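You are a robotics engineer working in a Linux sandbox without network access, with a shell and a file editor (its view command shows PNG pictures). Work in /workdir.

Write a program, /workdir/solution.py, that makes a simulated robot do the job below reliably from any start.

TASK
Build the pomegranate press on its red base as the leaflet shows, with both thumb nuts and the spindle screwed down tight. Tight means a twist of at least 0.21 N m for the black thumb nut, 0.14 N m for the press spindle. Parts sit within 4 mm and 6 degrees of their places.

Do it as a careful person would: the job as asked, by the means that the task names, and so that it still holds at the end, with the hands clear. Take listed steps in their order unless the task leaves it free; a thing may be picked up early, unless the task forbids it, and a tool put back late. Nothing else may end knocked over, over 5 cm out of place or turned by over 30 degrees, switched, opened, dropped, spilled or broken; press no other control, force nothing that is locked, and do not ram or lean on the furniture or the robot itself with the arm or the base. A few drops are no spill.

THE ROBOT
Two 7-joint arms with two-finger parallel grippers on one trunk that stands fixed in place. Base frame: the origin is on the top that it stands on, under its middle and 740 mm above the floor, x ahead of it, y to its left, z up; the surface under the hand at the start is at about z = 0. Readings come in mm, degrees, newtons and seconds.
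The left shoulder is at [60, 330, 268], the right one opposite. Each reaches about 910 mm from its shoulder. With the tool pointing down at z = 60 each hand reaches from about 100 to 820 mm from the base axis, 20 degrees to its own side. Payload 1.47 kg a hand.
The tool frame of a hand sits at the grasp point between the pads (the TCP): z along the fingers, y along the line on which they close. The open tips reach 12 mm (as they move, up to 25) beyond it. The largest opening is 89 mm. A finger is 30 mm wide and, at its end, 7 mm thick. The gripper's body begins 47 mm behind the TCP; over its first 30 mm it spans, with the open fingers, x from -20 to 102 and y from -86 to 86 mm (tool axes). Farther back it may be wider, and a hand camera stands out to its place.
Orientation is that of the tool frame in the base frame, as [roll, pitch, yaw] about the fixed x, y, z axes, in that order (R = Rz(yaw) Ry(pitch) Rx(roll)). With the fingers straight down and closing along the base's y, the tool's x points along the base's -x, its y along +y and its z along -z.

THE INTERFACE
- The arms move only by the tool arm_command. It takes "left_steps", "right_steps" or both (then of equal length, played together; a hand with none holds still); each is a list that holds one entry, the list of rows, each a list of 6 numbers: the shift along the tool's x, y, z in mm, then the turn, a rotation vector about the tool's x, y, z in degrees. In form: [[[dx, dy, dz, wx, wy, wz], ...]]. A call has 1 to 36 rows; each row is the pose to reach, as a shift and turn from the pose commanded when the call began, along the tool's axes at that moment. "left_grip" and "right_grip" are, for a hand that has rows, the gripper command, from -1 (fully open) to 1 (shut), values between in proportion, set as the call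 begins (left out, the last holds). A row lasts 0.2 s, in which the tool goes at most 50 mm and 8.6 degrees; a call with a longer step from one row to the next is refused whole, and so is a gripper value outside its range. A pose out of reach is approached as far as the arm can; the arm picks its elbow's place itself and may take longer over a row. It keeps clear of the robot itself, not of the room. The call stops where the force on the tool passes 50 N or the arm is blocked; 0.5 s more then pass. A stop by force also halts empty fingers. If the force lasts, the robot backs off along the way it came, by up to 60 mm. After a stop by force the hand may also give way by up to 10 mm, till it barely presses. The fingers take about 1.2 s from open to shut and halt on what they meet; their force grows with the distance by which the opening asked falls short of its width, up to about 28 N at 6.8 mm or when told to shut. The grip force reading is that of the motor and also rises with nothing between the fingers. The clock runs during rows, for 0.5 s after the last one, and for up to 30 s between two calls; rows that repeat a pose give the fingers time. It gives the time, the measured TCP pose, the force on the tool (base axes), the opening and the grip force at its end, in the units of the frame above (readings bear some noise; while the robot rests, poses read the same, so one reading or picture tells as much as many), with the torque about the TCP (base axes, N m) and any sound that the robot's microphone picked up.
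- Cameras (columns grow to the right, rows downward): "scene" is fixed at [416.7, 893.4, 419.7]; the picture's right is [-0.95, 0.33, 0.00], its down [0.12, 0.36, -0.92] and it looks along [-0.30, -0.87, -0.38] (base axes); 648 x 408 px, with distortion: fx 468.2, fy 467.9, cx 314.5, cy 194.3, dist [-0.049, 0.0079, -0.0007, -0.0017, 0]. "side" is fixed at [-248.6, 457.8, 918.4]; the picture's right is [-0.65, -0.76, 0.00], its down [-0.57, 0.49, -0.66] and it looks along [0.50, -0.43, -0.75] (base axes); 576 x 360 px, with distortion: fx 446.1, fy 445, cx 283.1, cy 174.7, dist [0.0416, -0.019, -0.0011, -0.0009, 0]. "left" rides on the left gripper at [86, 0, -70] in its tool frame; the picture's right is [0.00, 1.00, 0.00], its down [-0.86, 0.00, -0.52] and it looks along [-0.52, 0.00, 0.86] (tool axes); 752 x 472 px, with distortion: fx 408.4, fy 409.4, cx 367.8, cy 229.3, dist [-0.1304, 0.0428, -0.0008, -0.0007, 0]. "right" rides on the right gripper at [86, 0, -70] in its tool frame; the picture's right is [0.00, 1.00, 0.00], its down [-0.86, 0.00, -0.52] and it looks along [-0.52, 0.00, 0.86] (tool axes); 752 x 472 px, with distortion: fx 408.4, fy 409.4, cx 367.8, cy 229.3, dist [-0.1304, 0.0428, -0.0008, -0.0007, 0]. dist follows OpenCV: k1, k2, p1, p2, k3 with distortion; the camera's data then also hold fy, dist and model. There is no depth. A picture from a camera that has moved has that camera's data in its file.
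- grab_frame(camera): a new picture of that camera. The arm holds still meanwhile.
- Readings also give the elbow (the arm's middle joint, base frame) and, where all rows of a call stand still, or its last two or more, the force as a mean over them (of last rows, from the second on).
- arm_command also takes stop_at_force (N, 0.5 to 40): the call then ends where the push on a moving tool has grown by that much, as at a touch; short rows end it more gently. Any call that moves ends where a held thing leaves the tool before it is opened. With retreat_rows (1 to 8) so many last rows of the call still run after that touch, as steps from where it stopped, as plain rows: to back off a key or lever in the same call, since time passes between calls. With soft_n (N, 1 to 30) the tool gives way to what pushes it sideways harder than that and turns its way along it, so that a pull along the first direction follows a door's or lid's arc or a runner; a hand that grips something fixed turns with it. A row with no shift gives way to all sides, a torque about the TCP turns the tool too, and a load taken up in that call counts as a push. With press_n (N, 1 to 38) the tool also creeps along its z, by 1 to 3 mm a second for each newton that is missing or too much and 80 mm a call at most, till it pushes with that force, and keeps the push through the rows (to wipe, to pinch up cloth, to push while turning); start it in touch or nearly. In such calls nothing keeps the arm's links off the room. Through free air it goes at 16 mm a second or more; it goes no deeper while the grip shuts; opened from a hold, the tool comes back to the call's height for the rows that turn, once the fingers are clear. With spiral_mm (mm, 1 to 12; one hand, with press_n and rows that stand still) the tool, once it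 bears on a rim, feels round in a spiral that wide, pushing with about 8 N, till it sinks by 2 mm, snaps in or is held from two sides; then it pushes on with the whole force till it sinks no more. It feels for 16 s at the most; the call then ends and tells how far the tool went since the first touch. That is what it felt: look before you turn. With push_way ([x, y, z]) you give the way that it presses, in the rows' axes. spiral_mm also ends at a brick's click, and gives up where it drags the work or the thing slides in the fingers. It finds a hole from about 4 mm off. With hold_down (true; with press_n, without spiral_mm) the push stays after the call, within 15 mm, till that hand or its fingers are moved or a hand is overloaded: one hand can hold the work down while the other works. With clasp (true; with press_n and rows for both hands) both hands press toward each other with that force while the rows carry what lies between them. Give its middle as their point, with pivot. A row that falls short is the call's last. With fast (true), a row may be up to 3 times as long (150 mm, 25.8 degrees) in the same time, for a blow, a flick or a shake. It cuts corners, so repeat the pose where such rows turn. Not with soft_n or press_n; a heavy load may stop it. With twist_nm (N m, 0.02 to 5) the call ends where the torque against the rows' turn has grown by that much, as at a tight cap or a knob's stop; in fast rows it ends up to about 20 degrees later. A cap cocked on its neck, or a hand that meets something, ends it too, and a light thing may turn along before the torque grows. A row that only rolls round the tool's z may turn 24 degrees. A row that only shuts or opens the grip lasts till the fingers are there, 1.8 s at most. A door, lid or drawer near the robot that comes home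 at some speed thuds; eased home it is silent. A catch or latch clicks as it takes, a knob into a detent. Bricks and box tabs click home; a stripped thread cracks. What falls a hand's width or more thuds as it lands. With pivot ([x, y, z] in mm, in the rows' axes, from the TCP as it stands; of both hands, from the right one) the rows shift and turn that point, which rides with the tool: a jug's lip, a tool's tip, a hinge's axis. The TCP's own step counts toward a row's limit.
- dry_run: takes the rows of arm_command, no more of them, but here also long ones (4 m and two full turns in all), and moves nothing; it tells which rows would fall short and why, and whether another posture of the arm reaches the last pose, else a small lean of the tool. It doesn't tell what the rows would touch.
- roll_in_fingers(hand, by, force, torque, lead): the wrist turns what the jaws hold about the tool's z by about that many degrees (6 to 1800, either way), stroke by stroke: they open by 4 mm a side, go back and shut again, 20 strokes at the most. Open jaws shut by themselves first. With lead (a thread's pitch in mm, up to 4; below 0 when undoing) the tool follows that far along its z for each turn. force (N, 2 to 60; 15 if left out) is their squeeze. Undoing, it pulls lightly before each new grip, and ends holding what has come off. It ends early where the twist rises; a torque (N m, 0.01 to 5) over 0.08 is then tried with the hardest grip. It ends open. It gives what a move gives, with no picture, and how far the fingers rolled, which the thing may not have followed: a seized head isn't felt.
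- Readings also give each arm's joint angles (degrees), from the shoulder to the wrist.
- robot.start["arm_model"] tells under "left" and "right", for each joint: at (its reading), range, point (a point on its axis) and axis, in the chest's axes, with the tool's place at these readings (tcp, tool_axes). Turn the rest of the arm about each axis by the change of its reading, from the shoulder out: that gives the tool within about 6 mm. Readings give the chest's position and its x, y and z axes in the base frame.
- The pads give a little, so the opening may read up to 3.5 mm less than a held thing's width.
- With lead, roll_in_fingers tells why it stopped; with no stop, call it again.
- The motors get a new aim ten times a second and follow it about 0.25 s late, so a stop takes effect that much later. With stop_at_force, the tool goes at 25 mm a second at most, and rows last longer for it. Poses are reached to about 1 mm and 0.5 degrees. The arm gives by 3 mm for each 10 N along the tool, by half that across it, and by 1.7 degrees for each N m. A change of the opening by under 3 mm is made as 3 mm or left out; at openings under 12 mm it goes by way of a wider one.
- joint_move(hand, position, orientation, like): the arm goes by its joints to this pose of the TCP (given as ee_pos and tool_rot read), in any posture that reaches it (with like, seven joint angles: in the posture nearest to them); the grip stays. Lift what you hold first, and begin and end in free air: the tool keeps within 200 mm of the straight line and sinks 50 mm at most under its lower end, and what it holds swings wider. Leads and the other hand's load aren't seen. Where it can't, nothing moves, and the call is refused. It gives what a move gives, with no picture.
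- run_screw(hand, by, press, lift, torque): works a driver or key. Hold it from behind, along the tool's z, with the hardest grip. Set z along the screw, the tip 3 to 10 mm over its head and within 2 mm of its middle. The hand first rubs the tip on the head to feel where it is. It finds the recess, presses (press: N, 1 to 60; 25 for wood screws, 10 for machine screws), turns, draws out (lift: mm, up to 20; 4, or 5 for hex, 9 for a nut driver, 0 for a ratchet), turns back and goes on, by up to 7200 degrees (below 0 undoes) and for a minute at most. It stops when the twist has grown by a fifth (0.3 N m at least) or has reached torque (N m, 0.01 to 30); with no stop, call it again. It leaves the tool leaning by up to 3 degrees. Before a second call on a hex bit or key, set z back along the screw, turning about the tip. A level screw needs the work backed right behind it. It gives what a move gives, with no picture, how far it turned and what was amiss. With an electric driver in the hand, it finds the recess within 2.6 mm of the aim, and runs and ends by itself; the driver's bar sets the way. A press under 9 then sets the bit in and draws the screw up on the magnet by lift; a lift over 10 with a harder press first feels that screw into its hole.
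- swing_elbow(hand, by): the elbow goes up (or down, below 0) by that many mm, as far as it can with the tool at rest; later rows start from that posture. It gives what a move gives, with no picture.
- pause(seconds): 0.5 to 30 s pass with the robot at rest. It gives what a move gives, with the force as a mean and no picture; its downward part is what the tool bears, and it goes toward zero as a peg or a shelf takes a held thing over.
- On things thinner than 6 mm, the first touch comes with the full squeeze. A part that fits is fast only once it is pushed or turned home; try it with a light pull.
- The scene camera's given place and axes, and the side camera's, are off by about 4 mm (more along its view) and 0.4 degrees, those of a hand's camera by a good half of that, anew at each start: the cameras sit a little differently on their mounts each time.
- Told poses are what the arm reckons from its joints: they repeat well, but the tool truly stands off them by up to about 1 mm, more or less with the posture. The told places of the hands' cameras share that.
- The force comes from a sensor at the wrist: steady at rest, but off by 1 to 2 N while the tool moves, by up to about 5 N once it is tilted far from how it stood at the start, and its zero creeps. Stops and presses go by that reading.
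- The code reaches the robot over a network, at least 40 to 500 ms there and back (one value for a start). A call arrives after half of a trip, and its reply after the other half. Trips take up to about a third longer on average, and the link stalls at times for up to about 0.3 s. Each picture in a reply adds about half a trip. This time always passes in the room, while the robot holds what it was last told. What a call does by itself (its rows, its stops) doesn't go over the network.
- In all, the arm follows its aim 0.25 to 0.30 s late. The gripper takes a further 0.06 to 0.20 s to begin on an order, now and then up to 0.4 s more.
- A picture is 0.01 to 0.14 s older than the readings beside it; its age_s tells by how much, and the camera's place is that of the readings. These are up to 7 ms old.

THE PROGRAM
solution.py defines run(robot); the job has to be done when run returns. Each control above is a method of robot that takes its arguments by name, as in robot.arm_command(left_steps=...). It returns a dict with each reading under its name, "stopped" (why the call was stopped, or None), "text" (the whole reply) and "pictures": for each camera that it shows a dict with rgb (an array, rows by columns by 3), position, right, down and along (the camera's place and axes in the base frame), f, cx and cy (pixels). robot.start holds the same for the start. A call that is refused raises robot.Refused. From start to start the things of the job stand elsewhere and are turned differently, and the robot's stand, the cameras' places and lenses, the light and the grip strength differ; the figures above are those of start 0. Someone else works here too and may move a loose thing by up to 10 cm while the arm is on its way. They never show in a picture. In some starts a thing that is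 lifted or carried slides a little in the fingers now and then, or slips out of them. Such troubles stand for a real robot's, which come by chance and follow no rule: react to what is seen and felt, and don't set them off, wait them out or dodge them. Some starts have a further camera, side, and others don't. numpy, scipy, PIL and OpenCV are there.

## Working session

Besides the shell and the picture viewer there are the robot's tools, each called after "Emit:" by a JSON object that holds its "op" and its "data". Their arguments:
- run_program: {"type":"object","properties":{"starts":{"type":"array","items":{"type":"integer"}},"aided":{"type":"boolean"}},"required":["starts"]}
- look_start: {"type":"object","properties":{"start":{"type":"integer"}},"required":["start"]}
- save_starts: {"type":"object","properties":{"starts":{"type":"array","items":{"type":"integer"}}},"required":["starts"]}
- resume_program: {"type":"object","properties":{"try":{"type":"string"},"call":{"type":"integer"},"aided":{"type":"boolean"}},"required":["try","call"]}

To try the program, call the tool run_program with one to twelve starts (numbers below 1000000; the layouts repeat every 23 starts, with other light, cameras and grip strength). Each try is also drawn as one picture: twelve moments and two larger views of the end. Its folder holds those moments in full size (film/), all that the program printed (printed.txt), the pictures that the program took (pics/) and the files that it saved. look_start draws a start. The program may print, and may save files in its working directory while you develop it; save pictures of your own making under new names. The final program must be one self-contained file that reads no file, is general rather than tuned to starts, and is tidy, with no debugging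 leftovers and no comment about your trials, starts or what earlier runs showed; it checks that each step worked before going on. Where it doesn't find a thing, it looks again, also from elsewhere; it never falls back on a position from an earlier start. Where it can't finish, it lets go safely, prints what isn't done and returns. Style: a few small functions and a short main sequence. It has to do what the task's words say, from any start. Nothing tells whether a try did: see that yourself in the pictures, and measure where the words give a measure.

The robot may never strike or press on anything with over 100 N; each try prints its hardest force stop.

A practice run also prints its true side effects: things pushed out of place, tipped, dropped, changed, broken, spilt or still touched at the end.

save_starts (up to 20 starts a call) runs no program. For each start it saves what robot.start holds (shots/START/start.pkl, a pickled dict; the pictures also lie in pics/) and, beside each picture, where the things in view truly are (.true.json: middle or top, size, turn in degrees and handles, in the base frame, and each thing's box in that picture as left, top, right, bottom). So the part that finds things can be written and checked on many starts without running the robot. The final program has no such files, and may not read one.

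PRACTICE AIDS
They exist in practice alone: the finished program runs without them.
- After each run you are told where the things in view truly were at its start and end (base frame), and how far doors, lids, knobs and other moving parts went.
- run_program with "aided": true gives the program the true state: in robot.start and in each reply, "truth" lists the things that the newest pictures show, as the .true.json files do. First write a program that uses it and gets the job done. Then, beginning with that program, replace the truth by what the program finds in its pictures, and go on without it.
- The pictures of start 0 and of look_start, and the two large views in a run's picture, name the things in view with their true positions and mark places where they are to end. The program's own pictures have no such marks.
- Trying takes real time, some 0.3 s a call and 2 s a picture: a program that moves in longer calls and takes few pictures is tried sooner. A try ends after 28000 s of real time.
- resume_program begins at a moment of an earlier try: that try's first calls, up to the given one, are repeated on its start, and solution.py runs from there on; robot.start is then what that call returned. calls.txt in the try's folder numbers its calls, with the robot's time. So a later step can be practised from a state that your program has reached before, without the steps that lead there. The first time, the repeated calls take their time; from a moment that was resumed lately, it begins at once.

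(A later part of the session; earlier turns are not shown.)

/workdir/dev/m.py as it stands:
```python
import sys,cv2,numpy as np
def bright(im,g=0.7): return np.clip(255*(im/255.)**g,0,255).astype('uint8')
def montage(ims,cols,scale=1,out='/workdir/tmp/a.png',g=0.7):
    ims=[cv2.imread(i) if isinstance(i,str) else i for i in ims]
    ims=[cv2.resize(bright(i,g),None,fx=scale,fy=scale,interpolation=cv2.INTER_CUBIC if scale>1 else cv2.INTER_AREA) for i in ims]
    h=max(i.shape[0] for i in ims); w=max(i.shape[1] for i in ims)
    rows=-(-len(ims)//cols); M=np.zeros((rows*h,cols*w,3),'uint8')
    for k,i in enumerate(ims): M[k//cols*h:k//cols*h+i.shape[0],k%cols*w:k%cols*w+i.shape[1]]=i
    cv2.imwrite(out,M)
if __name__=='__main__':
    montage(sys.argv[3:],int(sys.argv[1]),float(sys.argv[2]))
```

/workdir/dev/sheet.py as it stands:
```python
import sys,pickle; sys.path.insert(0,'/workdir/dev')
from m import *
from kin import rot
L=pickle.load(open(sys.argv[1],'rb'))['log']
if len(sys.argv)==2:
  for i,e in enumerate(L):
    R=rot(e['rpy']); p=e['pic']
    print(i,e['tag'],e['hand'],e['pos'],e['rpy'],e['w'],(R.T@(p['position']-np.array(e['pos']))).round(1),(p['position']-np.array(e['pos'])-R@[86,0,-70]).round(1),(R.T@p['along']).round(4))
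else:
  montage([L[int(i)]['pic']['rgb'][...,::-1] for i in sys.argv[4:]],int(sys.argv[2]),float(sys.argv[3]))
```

```bash
cd /workdir && grep 'roll t' runs/010_start0/printed.txt | sed -n 3p | cut -c150-700; sed "s/F \[\([^]]*\)\]/F\1/; s/stopped in row//" runs/011_start0/printed.txt | awk '/== seed/{p=1} p' | grep -v 'jump\|back t' | cut -c1-200 | awk '/== brass/{p=1} /== black thumb/{p=0} !p' | awk '!/grip t/ || NR<60' | head -170
```

```text
rdest at 58 N', 'fingers rolled: 32.0', 'stro
== seed basket
 plan right 0 14.0 13.9
  grip t=196.7 r [125.1  37.8 274.7] -118.2 w 75.6 F0.3, -0.2, 0.3 M [0.03, 0.05, -0.01] [78, -20, 2, 129, 0, 71, 18] 
  move t=198.4 r [125.4  38.7 118.1] -118.2 w 75.6 F0.0, 0.0, 0.4 M [0.01, 0.0, 0.0] [76, -8, 4, 146, 1, 43, 18] 
  move t=199.8 r [125.1  38.1  73.9] -118.2 w 75.6 F0.2, -0.3, 0.2 M [0.05, 0.03, 0.0] [76, -2, 4, 148, 0, 34, 18] 
  move t=201.6 r [125.1  38.   48.2] -118.2 w 75.6 F0.2, -0.2, 0.1 M [0.03, 0.03, 0.0] [75, 3, 5, 149, -1, 29, 19] 
  grip t=204.0 r [125.1  38.1  48.6] -118.2 w 52.0 F0.2, -0.5, 0.0 M [0.08, 0.02, -0.01] [75, 3, 5, 149, -1, 29, 19] 
  move t=205.9 r [125.1  38.   83.5] -118.2 w 52.0 F0.1, -0.3, -0.7 M [0.05, 0.02, 0.0] [75, -3, 5, 148, 0, 36, 18] 
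  move t=207.6 r [124.9  38.4 255. ] -118.2 w 52.0 F0.6, -0.8, -0.9 M [0.12, 0.1, 0.0] [77, -19, 2, 132, 1, 68, 18] 
  swing t=211.4 r [236.2  93.  255.3] 141.1 w 52.0 F0.7, -0.4, -1.0 M [0.05, 0.1, -0.01] [60, -3, 7, 116, 0, 67, 106] 
  move t=212.7 r [236.2  92.9 176.9] 141.2 w 52.0 F-0.1, -0.7, -0.9 M [0.1, -0.02, 0.0] [60, 1, 8, 124, 0, 54, 106] 
  move t=214.7 r [236.4  92.7 153.5] 141.2 w 52.0 F0.1, -0.3, -0.9 M [0.03, 0.02, 0.0] [60, 3, 8, 126, -1, 51, 107] 
  move t=216.1 r [236.4  93.2 147.8] 141.2 w 52.0 F-0.2, -0.6, 0.6 M [0.04, 0.01, 0.0] [60, 4, 8, 127, -1, 50, 107] [" 1 (right hand): the force on the tool changed by as m
 bottom at 99.5
  grip t=217.5 r [236.5  93.2 147.8] 141.2 w 62.4 F0.1, -0.6, 0.0 M [0.09, 0.01, 0.0] [60, 4, 8, 127, -1, 50, 107] 
  move t=218.9 r [236.3  93.  177.5] 141.3 w 62.4 F0.0, -0.1, -0.2 M [0.01, 0.01, -0.01] [59, 1, 8, 124, 0, 55, 106] 
  move t=220.4 r [236.1  92.3 289.6] 141.3 w 62.4 F0.1, -0.5, -0.2 M [0.07, 0.02, -0.01] [58, -4, 9, 111, 1, 73, 106] 
  grip t=222.0 r [236.3  92.6 289.6] 141.0 w 88.8 F0.3, -0.2, 0.3 M [0.03, 0.06, -0.01] [58, -4, 9, 111, 1, 73, 106] 
 truth [([236.0, 93.0, 124.0], 92.0, 0, [99.0, 149.0])]
== wooden plunger
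 plan left -15 20.0 0.5
  grip t=231.5 l [119.  172.7 274.6] 107.0 w 46.4 F0.3, -0.2, 0.1 M [0.03, 0.04, 0.01] [68, -50, 1, 147, 0, 98, -4] 
  move t=233.5 l [119.3 172.6 103.9] 107.1 w 46.4 F-0.1, -0.1, 0.2 M [0.0, -0.02, -0.01] [68, -41, 2, 171, 1, 65, -3] 
  move t=234.9 l [119.  173.1  70.3] 107.1 w 46.4 F-0.2, -0.3, -0.1 M [0.04, -0.03, 0.0] [68, -34, 3, 174, 1, 55, -3] 
  move t=236.6 l [118.7 172.3  45. ] 107.0 w 46.4 F0.2, -0.2, 0.5 M [0.02, 0.02, 0.01] [68, -27, 3, 175, 1, 47, -3] 
  grip t=238.5 l [118.6 172.4  45. ] 107.0 w 0.0 F-0.1, -0.2, 0.3 M [0.03, -0.01, 0.0] [68, -27, 3, 175, 1, 47, -3] 
  move t=240.3 l [119.7 172.8  80.5] 107.0 w 0.0 F-0.1, -0.4, 0.0 M [0.07, -0.02, -0.01] [68, -36, 3, 173, 1, 58, -4] 
  move t=242.1 l [119.2 172.3 255.6] 107.0 w 0.0 F0.1, -0.5, 0.6 M [0.04, 0.0, 0.0] [68, -50, 2, 150, 0, 95, -4] 
  swing t=244.3 l [237.4  89.5 255.1] 110.9 w 0.0 F0.0, -0.4, -0.2 M [0.07, 0.01, 0.01] [62, -22, -5, 132, -5, 85, -10] 
  move t=245.4 l [237.3  89.4 209.4] 110.9 w 0.0 F-0.1, -0.6, 0.3 M [0.07, -0.02, 0.0] [63, -20, -7, 138, -5, 77, -10] 
  move t=247.5 l [237.4  89.5 186.5] 110.9 w 0.0 F0.0, 0.1, -0.1 M [0.0, 0.0, 0.01] [63, -19, -6, 141, -5, 72, -10] 
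  move t=248.4 l [237.6  89.3 180.6] 110.9 w 0.0 F-0.3, -0.4, 0.1 M [0.06, -0.04, -0.01] [63, -18, -6, 142, -5, 71, -10] 
  move t=249.9 l [237.5  89.3 162.8] 110.9 w 0.0 F0.1, -0.3, 0.5 M [0.01, 0.01, 0.0] [63, -17, -6, 143, -5, 68, -10] 
 bottom at 117.3
  grip t=252.0 l [237.3  89.6 162.3] 110.9 w 32.0 F0.2, 0.0, 0.0 M [0.04, 0.04, 0.0] [63, -17, -6, 144, -5, 68, -10] 
  move t=253.1 l [237.2  89.2 192. ] 110.9 w 32.0 F0.3, -0.2, -1.0 M [0.02, 0.04, 0.01] [62, -19, -6, 140, -5, 73, -10] 
  move t=254.6 l [237.1  89.2 290.2] 110.9 w 32.0 F-0.1, 0.0, -0.8 M [-0.01, 0.0, 0.0] [62, -23, -4, 127, -5, 90, -11] 
  grip t=256.3 l [237.1  89.  289.4] 110.9 w 88.4 F0.2, 0.2, -0.1 M [-0.02, 0.04, 0.01] [62, -23, -4, 127, -5, 90, -11] ['heard: thud']
 truth [([136.0, 102.0, 17.0], -154.0, 0, [0.0, 34.0])]
== black thumb nut
 plan left 0 18.1 3.9
  grip t=369.2 l [361.9 209.6 274.9] -119.2 w 54.0 F-0.2, -0.1, 0.4 M [0.01, -0.01, 0.0] [22, -30, -1, 137, 0, 73, 83] 
  move t=371.1 l [362.1 210.3  88. ] -119.2 w 54.0 F0.2, 0.2, 0.0 M [-0.04, 0.05, 0.0] [21, -13, 1, 157, 0, 36, 82] 
  move t=372.6 l [362.1 210.3  54.2] -119.0 w 57.2 F-0.3, 0.9, 4.8 M [-0.02, 0.08, -0.04] [21, -7, 1, 158, 1, 28, 82] 
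  move t=373.8 l [362.2 209.7  53.4] -119.1 w 58.4 F-1.0, -0.6, 2.8 M [-0.06, 0.0, -0.01] [21, -7, 1, 158, 0, 28, 82] [" 1 (left hand): the force on the tool changed by as mu
  grip t=379.9 l [362.  209.8  52.5] -119.0 w 28.0 F-0.1, 0.0, -0.1 M [0.0, 0.0, 0.01] [21, -6, 1, 158, 0, 28, 82] 
  move t=381.7 l [362.3 209.6  87.8] -119.0 w 28.0 F0.3, -0.1, 0.4 M [0.01, 0.06, 0.01] [21, -13, 1, 157, 0, 36, 82] 
  move t=383.5 l [362.1 209.5 253.9] -118.9 w 28.0 F0.2, 0.1, 0.2 M [-0.01, 0.05, 0.0] [20, -30, 2, 140, 1, 69, 82] 
  swing t=385.6 l [235.  171.  254.4] -108.9 w 28.0 F-0.1, 0.3, -0.3 M [-0.04, 0.02, 0.0] [25, -51, 12, 152, 10, 79, 102] 
  move t=386.5 l [235.1 170.4 236.3] -108.9 w 28.0 F0.2, 0.1, 0.2 M [-0.03, 0.05, 0.01] [25, -51, 13, 154, 11, 76, 102] 
  move t=388.5 l [235.3 170.6 212.8] -108.9 w 28.0 F-0.3, -0.3, 0.4 M [0.04, -0.02, 0.01] [26, -50, 13, 158, 11, 72, 103] 
  turn t=391.5 l [236.  171.1 211.1] 71.0 w 28.0 F0.5, 1.3, 3.3 M [-0.07, -0.04, 0.03] [68, -53, -22, 158, -18, 74, -49] 
 truth []
  grip t=393.1 l [234.8 171.4 209.9] 71.0 w 42.0 F-0.3, 0.0, 0.3 M [0.0, -0.03, 0.01] [68, -53, -22, 158, -18, 74, -49] 
  grip t=397.5 l [235.2 170.7 211. ] -108.7 w 7.6 F0.2, 0.3, 2.9 M [-0.04, 0.02, 0.01] [23, -51, 16, 158, 13, 72, 101] 
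  turn t=398.4 l [235.1 170.5 211.2] -108.8 w 7.6 F0.5, -0.8, 1.4 M [-0.01, -0.01, 0.01] [22, -51, 17, 158, 14, 72, 100] [' 2 (left hand): the torque grew by the amount asked; t
 truth []
  step t=399.7 l [235.1 170.6 211.2] -111.8 w 7.6 F0.0, -0.2, 0.7 M [0.04, -0.01, 0.08] [23, -51, 16, 158, 13, 72, 98] 
  step t=400.6 l [235.1 170.6 211.2] -114.6 w 7.6 F-0.2, 0.3, 0.5 M [-0.01, -0.01, 0.07] [24, -51, 16, 158, 12, 72, 95] 
  step t=401.6 l [235.1 170.6 211.2] -117.7 w 7.6 F-0.6, 0.4, 0.3 M [-0.03, -0.07, 0.08] [25, -51, 15, 158, 12, 72, 93] 
  step t=402.5 l [235.1 170.6 211.2] -120.7 w 7.6 F-0.4, 0.1, 0.2 M [-0.02, -0.04, 0.04] [25, -51, 14, 158, 12, 72, 90] 
  step t=403.4 l [235.2 170.6 211.2] -123.7 w 7.6 F0.3, -0.1, 0.5 M [0.01, 0.04, 0.0] [26, -50, 14, 158, 11, 72, 88] 
  step t=404.4 l [235.2 170.7 211.2] -126.6 w 7.6 F-0.1, 0.0, 0.5 M [0.04, -0.04, 0.03] [27, -50, 13, 158, 10, 72, 85] 
  step t=405.4 l [235.1 170.5 211.2] -129.9 w 7.6 F0.0, 0.0, 0.4 M [0.0, 0.02, -0.03] [28, -50, 12, 158, 10, 72, 83] 
  step t=406.3 l [235.2 170.7 211.2] -132.6 w 7.2 F-0.2, -0.4, 0.3 M [0.05, -0.05, 0.05] [28, -50, 12, 158, 10, 72, 80] 
  step t=407.2 l [235.2 170.7 211.2] -135.4 w 7.2 F-0.3, -0.1, 0.8 M [0.05, -0.08, 0.09] [29, -50, 12, 158, 9, 71, 78] 
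  step t=408.2 l [235.2 170.6 211.2] -138.7 w 7.6 F0.2, 0.0, 0.2 M [-0.04, 0.0, 0.08] [30, -50, 11, 158, 8, 71, 75] 
  step t=409.2 l [235.3 170.7 211.2] -141.4 w 7.6 F0.1, 0.2, 0.5 M [-0.03, -0.03, 0.09] [32, -50, 9, 158, 7, 71, 74] 
  step t=410.2 l [235.2 170.6 211.2] -144.7 w 7.6 F0.2, 0.2, 0.3 M [-0.01, 0.02, 0.08] [32, -50, 9, 159, 7, 71, 71] 
  step t=411.2 l [235.3 170.6 211.2] -147.9 w 7.6 F0.2, -0.2, -0.1 M [0.02, 0.02, 0.06] [33, -50, 8, 158, 6, 71, 68] 
  step t=412.1 l [235.4 170.7 211.2] -150.6 w 7.6 F0.3, -0.2, 0.2 M [0.03, -0.01, 0.05] [34, -50, 8, 159, 6, 71, 66] 
  step t=413.1 l [235.3 170.7 211.2] -153.7 w 7.6 F-0.4, 0.2, 0.0 M [-0.02, -0.08, 0.04] [34, -50, 7, 159, 5, 71, 63] 
  step t=414.0 l [235.4 170.6 211.2] -157.0 w 7.6 F0.3, -0.3, 0.2 M [0.02, 0.05, 0.03] [35, -49, 6, 159, 5, 71, 61] 
  step t=415.0 l [235.5 170.6 211.2] -159.9 w 7.6 F0.1, 0.1, 0.3 M [-0.02, 0.02, 0.01] [36, -49, 6, 159, 4, 71, 58] 
  step t=415.9 l [235.6 170.6 211.1] -162.8 w 7.2 F1.0, -0.5, 0.0 M [0.0, 0.01, 0.03] [36, -49, 5, 158, 4, 71, 56] 
  step t=416.9 l [235.7 170.6 211.1] -165.7 w 7.2 F0.1, -0.5, 0.0 M [0.02, -0.02, 0.09] [37, -49, 4, 158, 3, 71, 53] 
  step t=417.8 l [235.6 170.6 211.1] -168.8 w 7.6 F-0.2, 0.1, 0.4 M [-0.02, -0.01, 0.12] [38, -49, 4, 158, 3, 71, 51] 
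  step t=418.8 l [235.7 170.6 211.1] -171.8 w 7.6 F-0.5, -0.3, 0.4 M [0.0, -0.05, 0.08] [39, -49, 3, 158, 2, 71, 48] 
  step t=419.7 l [235.7 170.6 211. ] -174.6 w 7.6 F0.0, -0.3, 0.4 M [-0.02, -0.04, 0.08] [39, -49, 2, 158, 2, 71, 46] 
  step t=420.6 l [235.5 170.6 211.1] -177.5 w 7.6 F3.4, -0.4, 0.2 M [-0.03, -0.02, 0.06] [40, -49, 2, 159, 2, 70, 43] 
  step t=421.6 l [235.4 170.5 211. ] 179.3 w 7.6 F-0.3, 0.0, 0.1 M [0.0, -0.03, 0.04] [41, -49, 1, 159, 1, 71, 40] 
  step t=422.5 l [235.5 170.5 211. ] 176.4 w 7.6 F0.2, 0.0, 0.2 M [-0.03, 0.02, 0.04] [41, -49, 1, 159, 1, 71, 38] 
  step t=423.5 l [235.5 170.5 211. ] 173.2 w 7.6 F-0.3, -0.1, 0.6 M [0.01, 0.0, 0.03] [42, -49, 0, 159, 0, 70, 35] 
  step t=424.4 l [235.5 170.5 211. ] 170.3 w 7.6 F-0.1, 0.1, 0.4 M [-0.04, -0.01, 0.01] [43, -49, 0, 159, 0, 70, 33] 
  step t=425.4 l [235.4 170.4 211. ] 167.3 w 7.2 F-0.1, 0.5, 0.4 M [-0.04, -0.02, 0.05] [44, -49, -1, 159, -1, 70, 30] 
  step t=426.4 l [235.7 170.3 211. ] 164.2 w 7.2 F-0.1, -0.4, 0.5 M [-0.06, -0.07, 0.06] [44, -49, -2, 158, -1, 71, 28] 
  step t=427.3 l [235.5 170.4 211. ] 161.5 w 7.6 F-0.4, 0.0, 0.8 M [-0.04, -0.03, 0.11] [45, -49, -2, 158, -2, 71, 26] 
  step t=428.2 l [235.4 170.4 211. ] 158.5 w 7.6 F0.2, -0.9, 0.3 M [0.0, 0.0, 0.08] [47, -49, -4, 158, -3, 71, 24] 
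  step t=429.1 l [235.4 170.4 211. ] 155.4 w 7.6 F-0.1, -0.3, 0.0 M [-0.01, 0.0, 0.08] [47, -49, -4, 158, -3, 71, 21] 
  step t=430.1 l [235.4 170.3 211. ] 152.2 w 7.6 F-0.6, 0.2, 0.7 M [-0.07, -0.09, 0.08] [48, -49, -5, 158, -4, 71, 18] 
  step t=431.0 l [235.3 170.3 211. ] 149.0 w 7.6 F-0.1, 0.5, 0.4 M [-0.02, 0.01, 0.04] [49, -49, -6, 158, -4, 71, 16] 
  step t=431.9 l [235.4 170.3 211. ] 146.4 w 7.6 F-0.4, -0.4, 0.1 M [-0.01, 0.0, 0.03] [50, -49, -6, 158, -5, 71, 14] 
  step t=432.9 l [235.4 170.2 211. ] 143.3 w 7.6 F-0.1, -0.3, -0.2 M [0.01, -0.01, 0.04] [50, -49, -7, 158, -5, 71, 11] 
  step t=433.8 l [235.3 170.2 211. ] 140.3 w 7.6 F0.2, 0.3, 0.0 M [0.02, 0.04, 0.0] [51, -49, -7, 158, -6, 71, 8] 
  step t=434.8 l [235.3 170.2 211. ] 137.1 w 7.2 F-0.1, -0.3, 0.2 M [-0.02, 0.02, 0.05] [52, -49, -8, 158, -6, 71, 6] 
  step t=435.7 l [235.3 170.2 211. ] 134.2 w 7.2 F-0.1, -0.3, 0.2 M [0.0, 0.01, 0.08] [52, -49, -8, 158, -7, 71, 3] 
  step t=436.6 l [235.3 170.1 211. ] 131.5 w 7.6 F-0.3, 0.0, -0.1 M [-0.01, 0.0, 0.1] [53, -50, -9, 158, -7, 71, 1] 
 truth []
 truth []
  move t=441.7 l [235.  170.6 240.9] 131.0 w 39.2 F-0.1, -0.1, 0.0 M [0.01, 0.0, 0.0] [53, -50, -8, 154, -7, 76, 0] 
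  move t=442.8 l [234.6 170.5 289.8] 131.0 w 39.2 F0.3, -0.1, 0.2 M [0.01, 0.05, 0.0] [54, -50, -8, 146, -6, 84, 1] 
 truth [([345.0, 238.0, 9.0], 132.0, 0, [0.0, 18.0]), ([361.0, 15.0, 9.0], 180.0, 0, [0.0, 18.0])]
== black thumb nut
 plan left 0 20.0 3.8
  move t=452.8 l [361.   14.5  87.3] 140.0 w 53.6 F-0.2, 0.0, 0.2 M [0.0, -0.02, 0.0] [45, 7, 2, 135, 0, 39, 7] 
  move t=454.0 l [360.8  14.9  53.5] 140.0 w 53.6 F-0.3, 0.1, -0.1 M [-0.02, -0.04, 0.01] [45, 11, 2, 136, -1, 33, 7] 
  move t=455.8 l [360.7  15.1  27.6] 140.0 w 53.6 F-0.6, -0.1, -0.3 M [0.02, -0.07, 0.0] [45, 15, 2, 136, -1, 29, 7] 
  move t=459.5 l [361.   14.4  62.3] 140.0 w 29.6 F-0.3, 0.1, -0.2 M [-0.01, -0.03, 0.0] [44, 10, 2, 135, -1, 35, 7] 
  move t=461.4 l [360.2  15.3 254.9] 140.0 w 29.6 F-0.5, 0.1, -0.1 M [-0.01, -0.05, 0.0] [43, -7, 3, 120, 0, 67, 6] 
  swing t=464.7 l [237.6  15.3 254.5] -138.8 w 29.6 F0.1, 0.1, -0.2 M [-0.02, 0.04, 0.0] [41, -23, 17, 134, 7, 68, 96] 
  move t=465.6 l [237.6  15.5 236.7] -138.9 w 29.6 F-0.5, 0.3, -0.3 M [-0.05, -0.05, -0.01] [41, -22, 17, 136, 7, 65, 95] 
  move t=467.7 l [237.6  14.7 221.5] -139.0 w 29.2 F0.2, 0.4, 1.2 M [-0.05, 0.02, -0.01] [41, -22, 18, 138, 7, 62, 95] [" 1 (left hand): the force on the tool changed by as mu
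  turn t=471.2 l [237.5  14.4 220.7] 41.0 w 29.2 F0.0, -0.4, 1.0 M [0.02, -0.01, 0.03] [66, -20, -5, 139, -2, 62, -77] 
 truth [([237.0, 14.0, 202.0], 84.0, 0, [193.0, 211.0])]
  turn t=480.2 l [237.6  14.6 219.4] 41.2 w 29.2 F-1.3, -1.8, 2.5 M [-0.05, 0.04, 0.03] [63, -20, -2, 139, -1, 61, -78] 
  turn t=488.9 l [237.1  14.2 217.1] 40.8 w 29.2 F-1.5, -0.7, 4.0 M [-0.09, 0.11, 0.02] [60, -20, 0, 139, 0, 61, -79] 
  turn t=498.1 l [237.7  14.6 214.4] 40.6 w 29.2 F-0.4, -2.7, 2.3 M [-0.06, -0.13, -0.01] [58, -20, 2, 140, 1, 60, -80] 
 truth [([237.0, 14.0, 200.0], -96.0, 0, [191.0, 209.0])]
  turn t=506.3 l [237.5  14.4 212.5] 40.6 w 29.2 F-0.6, -2.5, 1.9 M [-0.04, 0.0, 0.03] [57, -20, 4, 140, 2, 60, -80] 
  turn t=513.5 l [238.1  14.5 211. ] 171.3 w 29.2 F0.8, -0.3, 0.6 M [-0.05, 0.0, -0.01] [36, -21, 22, 140, 9, 61, 44] [' 3 (left hand): the torque grew by the amount asked; t
 truth [([237.0, 14.0, 199.0], 35.0, 0, [190.0, 208.0])]
  step t=514.8 l [238.2  14.5 211. ] 168.6 w 29.2 F-0.3, -0.1, 0.1 M [-0.01, -0.06, 0.02] [37, -21, 22, 140, 9, 61, 42] 
  step t=515.7 l [238.2  14.5 210.9] 165.8 w 29.2 F-0.6, 0.5, 0.5 M [-0.05, -0.05, 0.05] [37, -21, 21, 140, 9, 61, 39] 
  step t=516.6 l [238.1  14.5 210.9] 162.9 w 29.2 F0.0, 0.2, 0.1 M [-0.02, 0.02, 0.05] [38, -21, 21, 140, 9, 61, 36] 
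  step t=517.6 l [238.1  14.4 210.9] 159.7 w 29.2 F-0.5, -0.1, 0.2 M [0.02, -0.06, 0.06] [38, -21, 20, 140, 8, 61, 33] 
  step t=518.6 l [238.1  14.4 210.9] 156.6 w 29.2 F-0.4, 0.1, 0.1 M [-0.04, -0.03, 0.06] [39, -21, 20, 140, 8, 61, 30] 
  step t=519.5 l [238.1  14.4 210.9] 153.6 w 29.2 F-0.2, -0.4, -0.1 M [0.05, 0.0, 0.07] [39, -21, 20, 140, 8, 61, 27] 
  step t=520.5 l [238.1  14.3 210.9] 150.7 w 29.2 F-0.4, 0.4, 0.5 M [-0.05, -0.02, 0.1] [40, -21, 19, 139, 8, 61, 24] 
  step t=521.5 l [238.1  14.3 210.9] 147.7 w 29.2 F-0.7, -0.1, 0.1 M [-0.01, -0.05, 0.08] [40, -21, 19, 139, 8, 61, 22] 
  step t=522.4 l [238.1  14.3 210.9] 144.9 w 29.2 F-0.6, 0.0, 0.3 M [-0.04, -0.04, 0.1] [40, -21, 18, 139, 8, 61, 19] 
  step t=523.4 l [238.1  14.3 210.9] 141.7 w 29.2 F-0.8, 0.0, -0.1 M [-0.02, -0.06, 0.11] [41, -21, 18, 139, 7, 60, 16] 
  step t=524.3 l [238.1  14.3 210.9] 138.9 w 29.2 F-0.2, 0.1, 0.0 M [-0.01, -0.02, 0.12] [41, -20, 18, 139, 7, 60, 13] 
  step t=525.2 l [238.1  14.2 210.8] 135.9 w 29.2 F-0.4, 0.1, 0.3 M [-0.03, -0.03, 0.12] [42, -20, 17, 139, 7, 60, 10] 
  step t=526.2 l [238.   14.2 210.8] 133.0 w 29.2 F-0.2, 0.0, 0.2 M [-0.03, 0.01, 0.13] [42, -20, 17, 139, 7, 60, 8] 
  step t=527.1 l [238.   14.2 210.8] 129.8 w 29.2 F-0.4, -0.4, 0.0 M [0.0, -0.04, 0.17] [43, -20, 16, 139, 7, 60, 5] 
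  step t=528.1 l [238.   14.2 210.8] 127.0 w 29.2 F-0.2, -0.1, 0.4 M [0.01, -0.03, 0.17] [43, -20, 16, 139, 6, 60, 2] 
  step t=529.0 l [238.   14.2 210.8] 123.9 w 29.2 F-0.3, -0.3, 0.0 M [0.04, -0.03, 0.2] [44, -20, 16, 139, 6, 60, -1] 
  step t=530.0 l [238.   14.1 210.8] 121.2 w 29.2 F-1.1, -0.2, 0.3 M [0.0, -0.07, 0.19] [44, -20, 15, 139, 6, 60, -4] 
  step t=531.0 l [237.9  14.1 210.8] 118.1 w 29.2 F-0.6, -0.3, 0.1 M [-0.01, 0.0, 0.18] [44, -20, 15, 139, 6, 60, -6] 
  step t=532.0 l [237.9  14.1 210.8] 115.0 w 29.2 F-0.6, 0.2, 0.5 M [-0.03, -0.04, 0.17] [45, -20, 15, 139, 6, 60, -9] 
  step t=532.9 l [237.9  14.1 210.8] 112.0 w 29.2 F-0.2, 0.1, 0.2 M [0.0, -0.01, 0.19] [45, -20, 14, 139, 6, 60, -12] 
  step t=533.8 l [237.9  14.1 210.8] 108.9 w 29.2 F-0.7, 0.1, 0.2 M [-0.06, -0.02, 0.18] [46, -20, 14, 139, 5, 60, -15] 
  step t=534.8 l [237.8  14.1 210.8] 106.2 w 29.2 F-0.9, -0.4, -0.3 M [0.02, -0.05, 0.19] [46, -20, 13, 139, 5, 60, -18] 
  step t=535.7 l [237.8  14.1 210.7] 103.0 w 29.2 F-0.5, -0.3, 0.1 M [0.0, -0.05, 0.14] [47, -20, 13, 139, 5, 60, -21] 
  step t=536.8 l [237.8  14.1 210.7] 99.7 w 28.8 F0.0, -3.1, 0.2 M [0.11, -0.08, 0.11] [47, -20, 12, 140, 5, 60, -24] 
  step t=537.7 l [237.7  14.1 210.7] 96.8 w 28.8 F-0.1, 0.0, 0.4 M [-0.01, 0.0, 0.06] [48, -20, 12, 139, 5, 60, -27] 
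  step t=538.7 l [237.7  14.1 210.7] 93.6 w 28.8 F-0.7, 0.0, 0.1 M [-0.03, -0.01, 0.03] [48, -20, 12, 139, 5, 60, -30] 
  step t=539.6 l [237.7  14.1 210.7] 90.6 w 28.8 F-0.3, -0.7, 0.1 M [-0.01, 0.01, 0.03] [48, -20, 11, 140, 4, 60, -32] 
  step t=540.5 l [237.7  14.1 210.7] 87.6 w 28.8 F-0.7, -2.4, 0.2 M [-0.03, -0.06, 0.04] [49, -20, 11, 140, 4, 60, -35] 
  step t=541.6 l [237.6  14.1 210.7] 84.7 w 28.8 F-0.5, -3.5, 0.1 M [0.05, -0.03, 0.14] [49, -20, 11, 140, 4, 60, -38] 
  step t=542.5 l [237.6  14.2 210.7] 82.1 w 28.8 F-1.4, -3.2, 0.2 M [0.01, -0.03, 0.2] [50, -20, 10, 140, 4, 60, -41] 
  step t=543.4 l [237.6  14.2 210.8] 78.8 w 28.8 F-1.0, -0.4, 0.7 M [-0.02, -0.03, 0.18] [50, -20, 10, 140, 4, 60, -44] 
  step t=544.4 l [237.6  14.2 210.8] 75.8 w 28.8 F-0.3, -0.1, 0.4 M [0.0, -0.03, 0.13] [50, -20, 9, 140, 4, 60, -47] 
  step t=545.3 l [237.6  14.2 210.8] 73.0 w 28.8 F-0.2, -0.3, 0.2 M [0.05, -0.02, 0.16] [51, -20, 9, 140, 4, 60, -49] 
  step t=546.2 l [237.5  14.2 210.7] 70.0 w 28.8 F-1.4, -3.2, 0.2 M [0.06, -0.07, 0.25] [51, -20, 9, 140, 4, 60, -52] 
  step t=547.2 l [237.5  14.2 210.7] 67.1 w 28.8 F-0.8, -0.3, 0.4 M [-0.01, -0.02, 0.24] [52, -20, 8, 140, 3, 60, -55] 
  step t=548.1 l [237.5  14.2 210.7] 64.0 w 28.8 F-0.9, 0.2, 0.3 M [-0.03, -0.05, 0.25] [52, -20, 8, 140, 3, 60, -58] 
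  step t=549.0 l [237.5  14.2 210.7] 61.1 w 28.8 F-3.1, 1.4, 1.1 M [-0.02, -0.08, 0.27] [52, -20, 8, 140, 3, 60, -61] 
  step t=550.0 l [237.5  14.2 210.7] 58.1 w 28.8 F-3.5, -0.9, 0.3 M [-0.03, -0.07, 0.26] [53, -20, 7, 140, 3, 60, -64] 
  step t=550.9 l [237.4  14.2 210.7] 54.9 w 28.8 F-3.5, -1.3, 0.3 M [0.02, 0.02, 0.26] [53, -20, 7, 140, 3, 60, -67] 
  step t=551.9 l [237.4  14.2 210.7] 52.0 w 28.8 F-3.6, 1.2, 0.9 M [-0.02, -0.04, 0.25] [54, -20, 6, 140, 3, 60, -70] 
 truth [([237.0, 14.0, 199.0], -84.0, 0, [190.0, 208.0])]
 truth [([237.0, 14.0, 199.0], -84.0, 0, [190.0, 208.0])]
  move t=556.6 l [237.7  14.9 241. ] 51.4 w 39.2 F-0.2, -0.2, 0.0 M [0.04, -0.01, 0.0] [54, -22, 6, 136, 2, 65, -70] 
  move t=557.8 l [238.2  15.2 289.7] 51.4 w 39.2 F-0.3, 0.3, 0.3 M [-0.02, -0.03, 0.01] [53, -23, 6, 129, 2, 74, -70] 
 truth [([345.0, 238.0, 9.0], 132.0, 0, [0.0, 18.0]), ([237.0, 14.0, 199.0], -84.0, 0, [190.0, 208.0])]
== press spindle
 plan right 0 20.0 16.0
  move t=572.7 r [ 287.4 -342.6  149.3] -97.2 w 36.8 F0.5, -0.5, 0.0 M [0.06, 0.06, -0.01] [-2, -48, -1, 168, -1, 60, -85] 
  move t=574.3 r [ 287.  -342.5  113.8] -97.2 w 36.8 F0.3, -0.6, 0.1 M [0.08, 0.05, -0.01] [-2, -44, -1, 173, -1, 51, -85] 
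```

View /workdir/runs/011_start0/film.png

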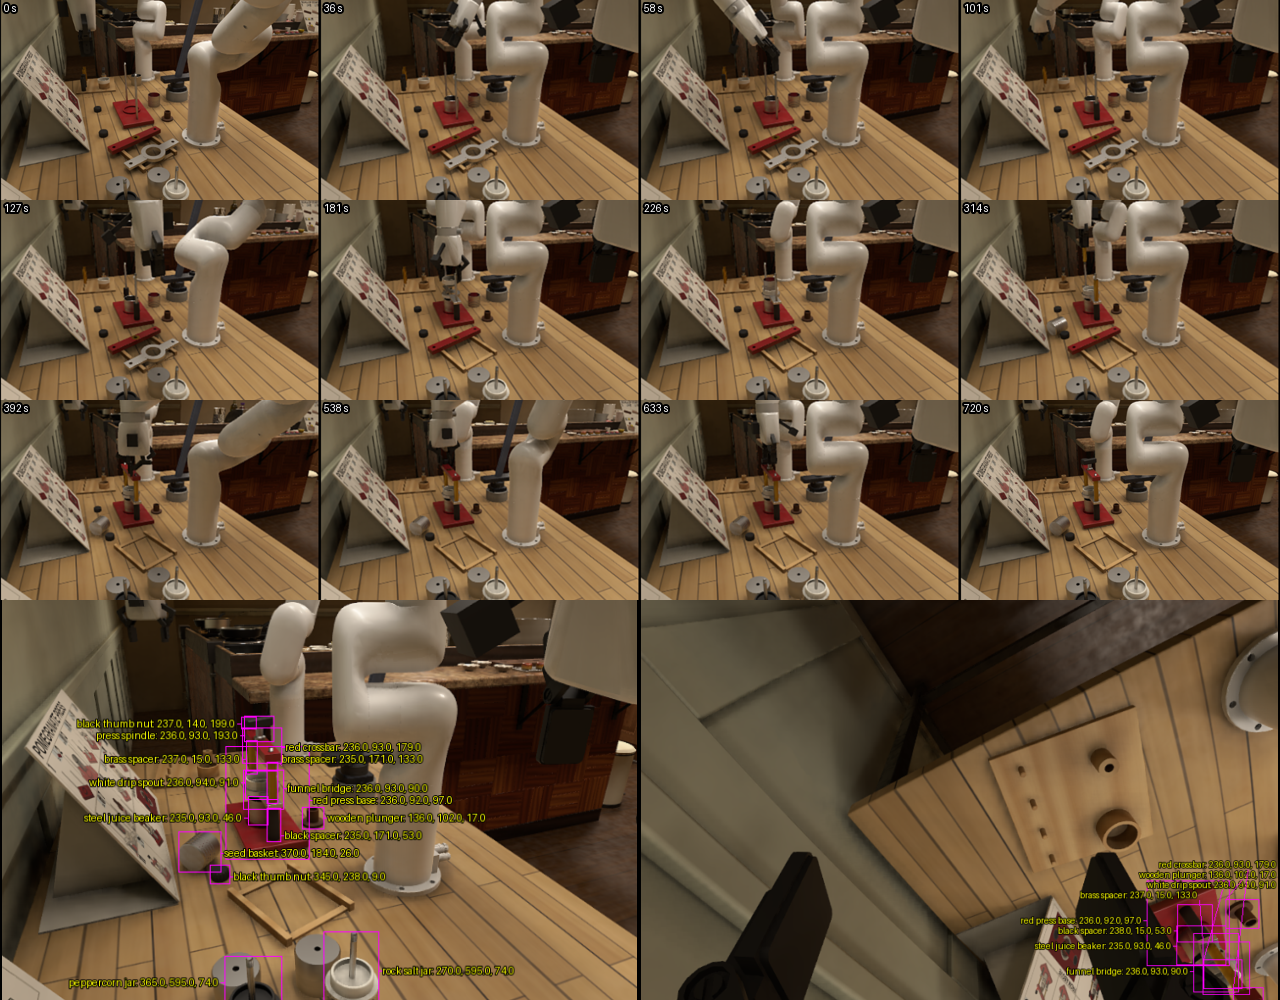

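```bash
cd /workdir && grep -n 'heard' runs/011_start0/printed.txt | cut -c1-60,150-260; python3 dev/sheet.py runs/011_start0/log.pkl | cut -c1-90 | awk '{print $1,$2,$3,$4,$5}' | tr '\n' ';'
```

```text
149:  grip t=256.3 l [237.1  89.  289.4] 110.9 w 88.4 F [0.2
0 steel juice beaker hover;1 steel juice beaker open;2 steel juice beaker closed;3 steel juice beaker lifted;4 steel juice beaker above;5 steel juice beaker seated;6 steel juice beaker done;7 black spacer hover right;8 black spacer open right;9 black spacer closed right;10 black spacer lifted right;11 black spacer above right;12 black spacer seated right;13 black spacer done right;14 black spacer hover right;15 black spacer open right;16 black spacer closed right;17 black spacer lifted right;18 black spacer above right;19 black spacer seated right;20 black spacer done right;21 funnel bridge hover left;22 funnel bridge open left;23 funnel bridge closed left;24 funnel bridge lifted left;25 funnel bridge above left;26 funnel bridge seated left;27 funnel bridge done left;28 white drip spout hover;29 white drip spout open;30 white drip spout closed;31 white drip spout lifted;32 white drip spout above;33 white drip spout seated;34 white drip spout done;35 seed basket hover right;36 seed basket open right;37 seed basket closed right;38 seed basket lifted right;39 seed basket above right;40 seed basket seated right;41 seed basket done right;42 wooden plunger hover left;43 wooden plunger open left;44 wooden plunger closed left;45 wooden plunger lifted left;46 wooden plunger above left;47 wooden plunger seated left;48 wooden plunger done left;49 brass spacer hover right;50 brass spacer open right;51 brass spacer closed right;52 brass spacer lifted right;53 brass spacer above right;54 brass spacer seated right;55 brass spacer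 done right;56 brass spacer hover right;57 brass spacer open right;58 brass spacer closed right;59 brass spacer lifted right;60 brass spacer above right;61 brass spacer seated right;62 brass spacer done right;63 red crossbar hover left;64 red crossbar open left;65 red crossbar closed left;66 red crossbar lifted left;67 red crossbar above left;68 red crossbar seated left;69 red crossbar done left;70 black thumb nut hover;71 black thumb nut open;72 black thumb nut closed;73 black thumb nut lifted;74 black thumb nut above;75 nut turned left [236.0,;76 nut turned left [235.1,;77 nut turned left [235.3,;78 nut turned left [235.3,;79 black thumb nut done;80 black thumb nut hover;81 black thumb nut open;82 black thumb nut closed;83 black thumb nut lifted;84 black thumb nut above;85 nut turned left [237.5,;86 nut turned left [237.7,;87 nut turned left [238.1,;88 nut turned left [237.4,;89 nut turned left [237.9,;90 black thumb nut done;91 press spindle hover right;92 press spindle open right;93 press spindle closed right;94 press spindle lifted right;95 press spindle above right;96 spindle turned right [236.2,;97 spindle turned right [236.5,;98 spindle turned right [236.0,;99 spindle turned right [236.5,;100 spindle turned right [236.1,;101 spindle turned right [236.0,;102 spindle turned right [236.2,;103 press spindle done right;
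```

```bash
cd /workdir && python3 dev/sheet.py runs/011_start0/log.pkl 3 0.75 0 4 7 11 21 25 28 32 35 39 49 53 && cp tmp/a.png tmp/b.png && python3 dev/sheet.py runs/011_start0/log.pkl 3 0.75 63 67 69 80 84 90 91 92 95 96 102 103
```

```text
(no output)
```

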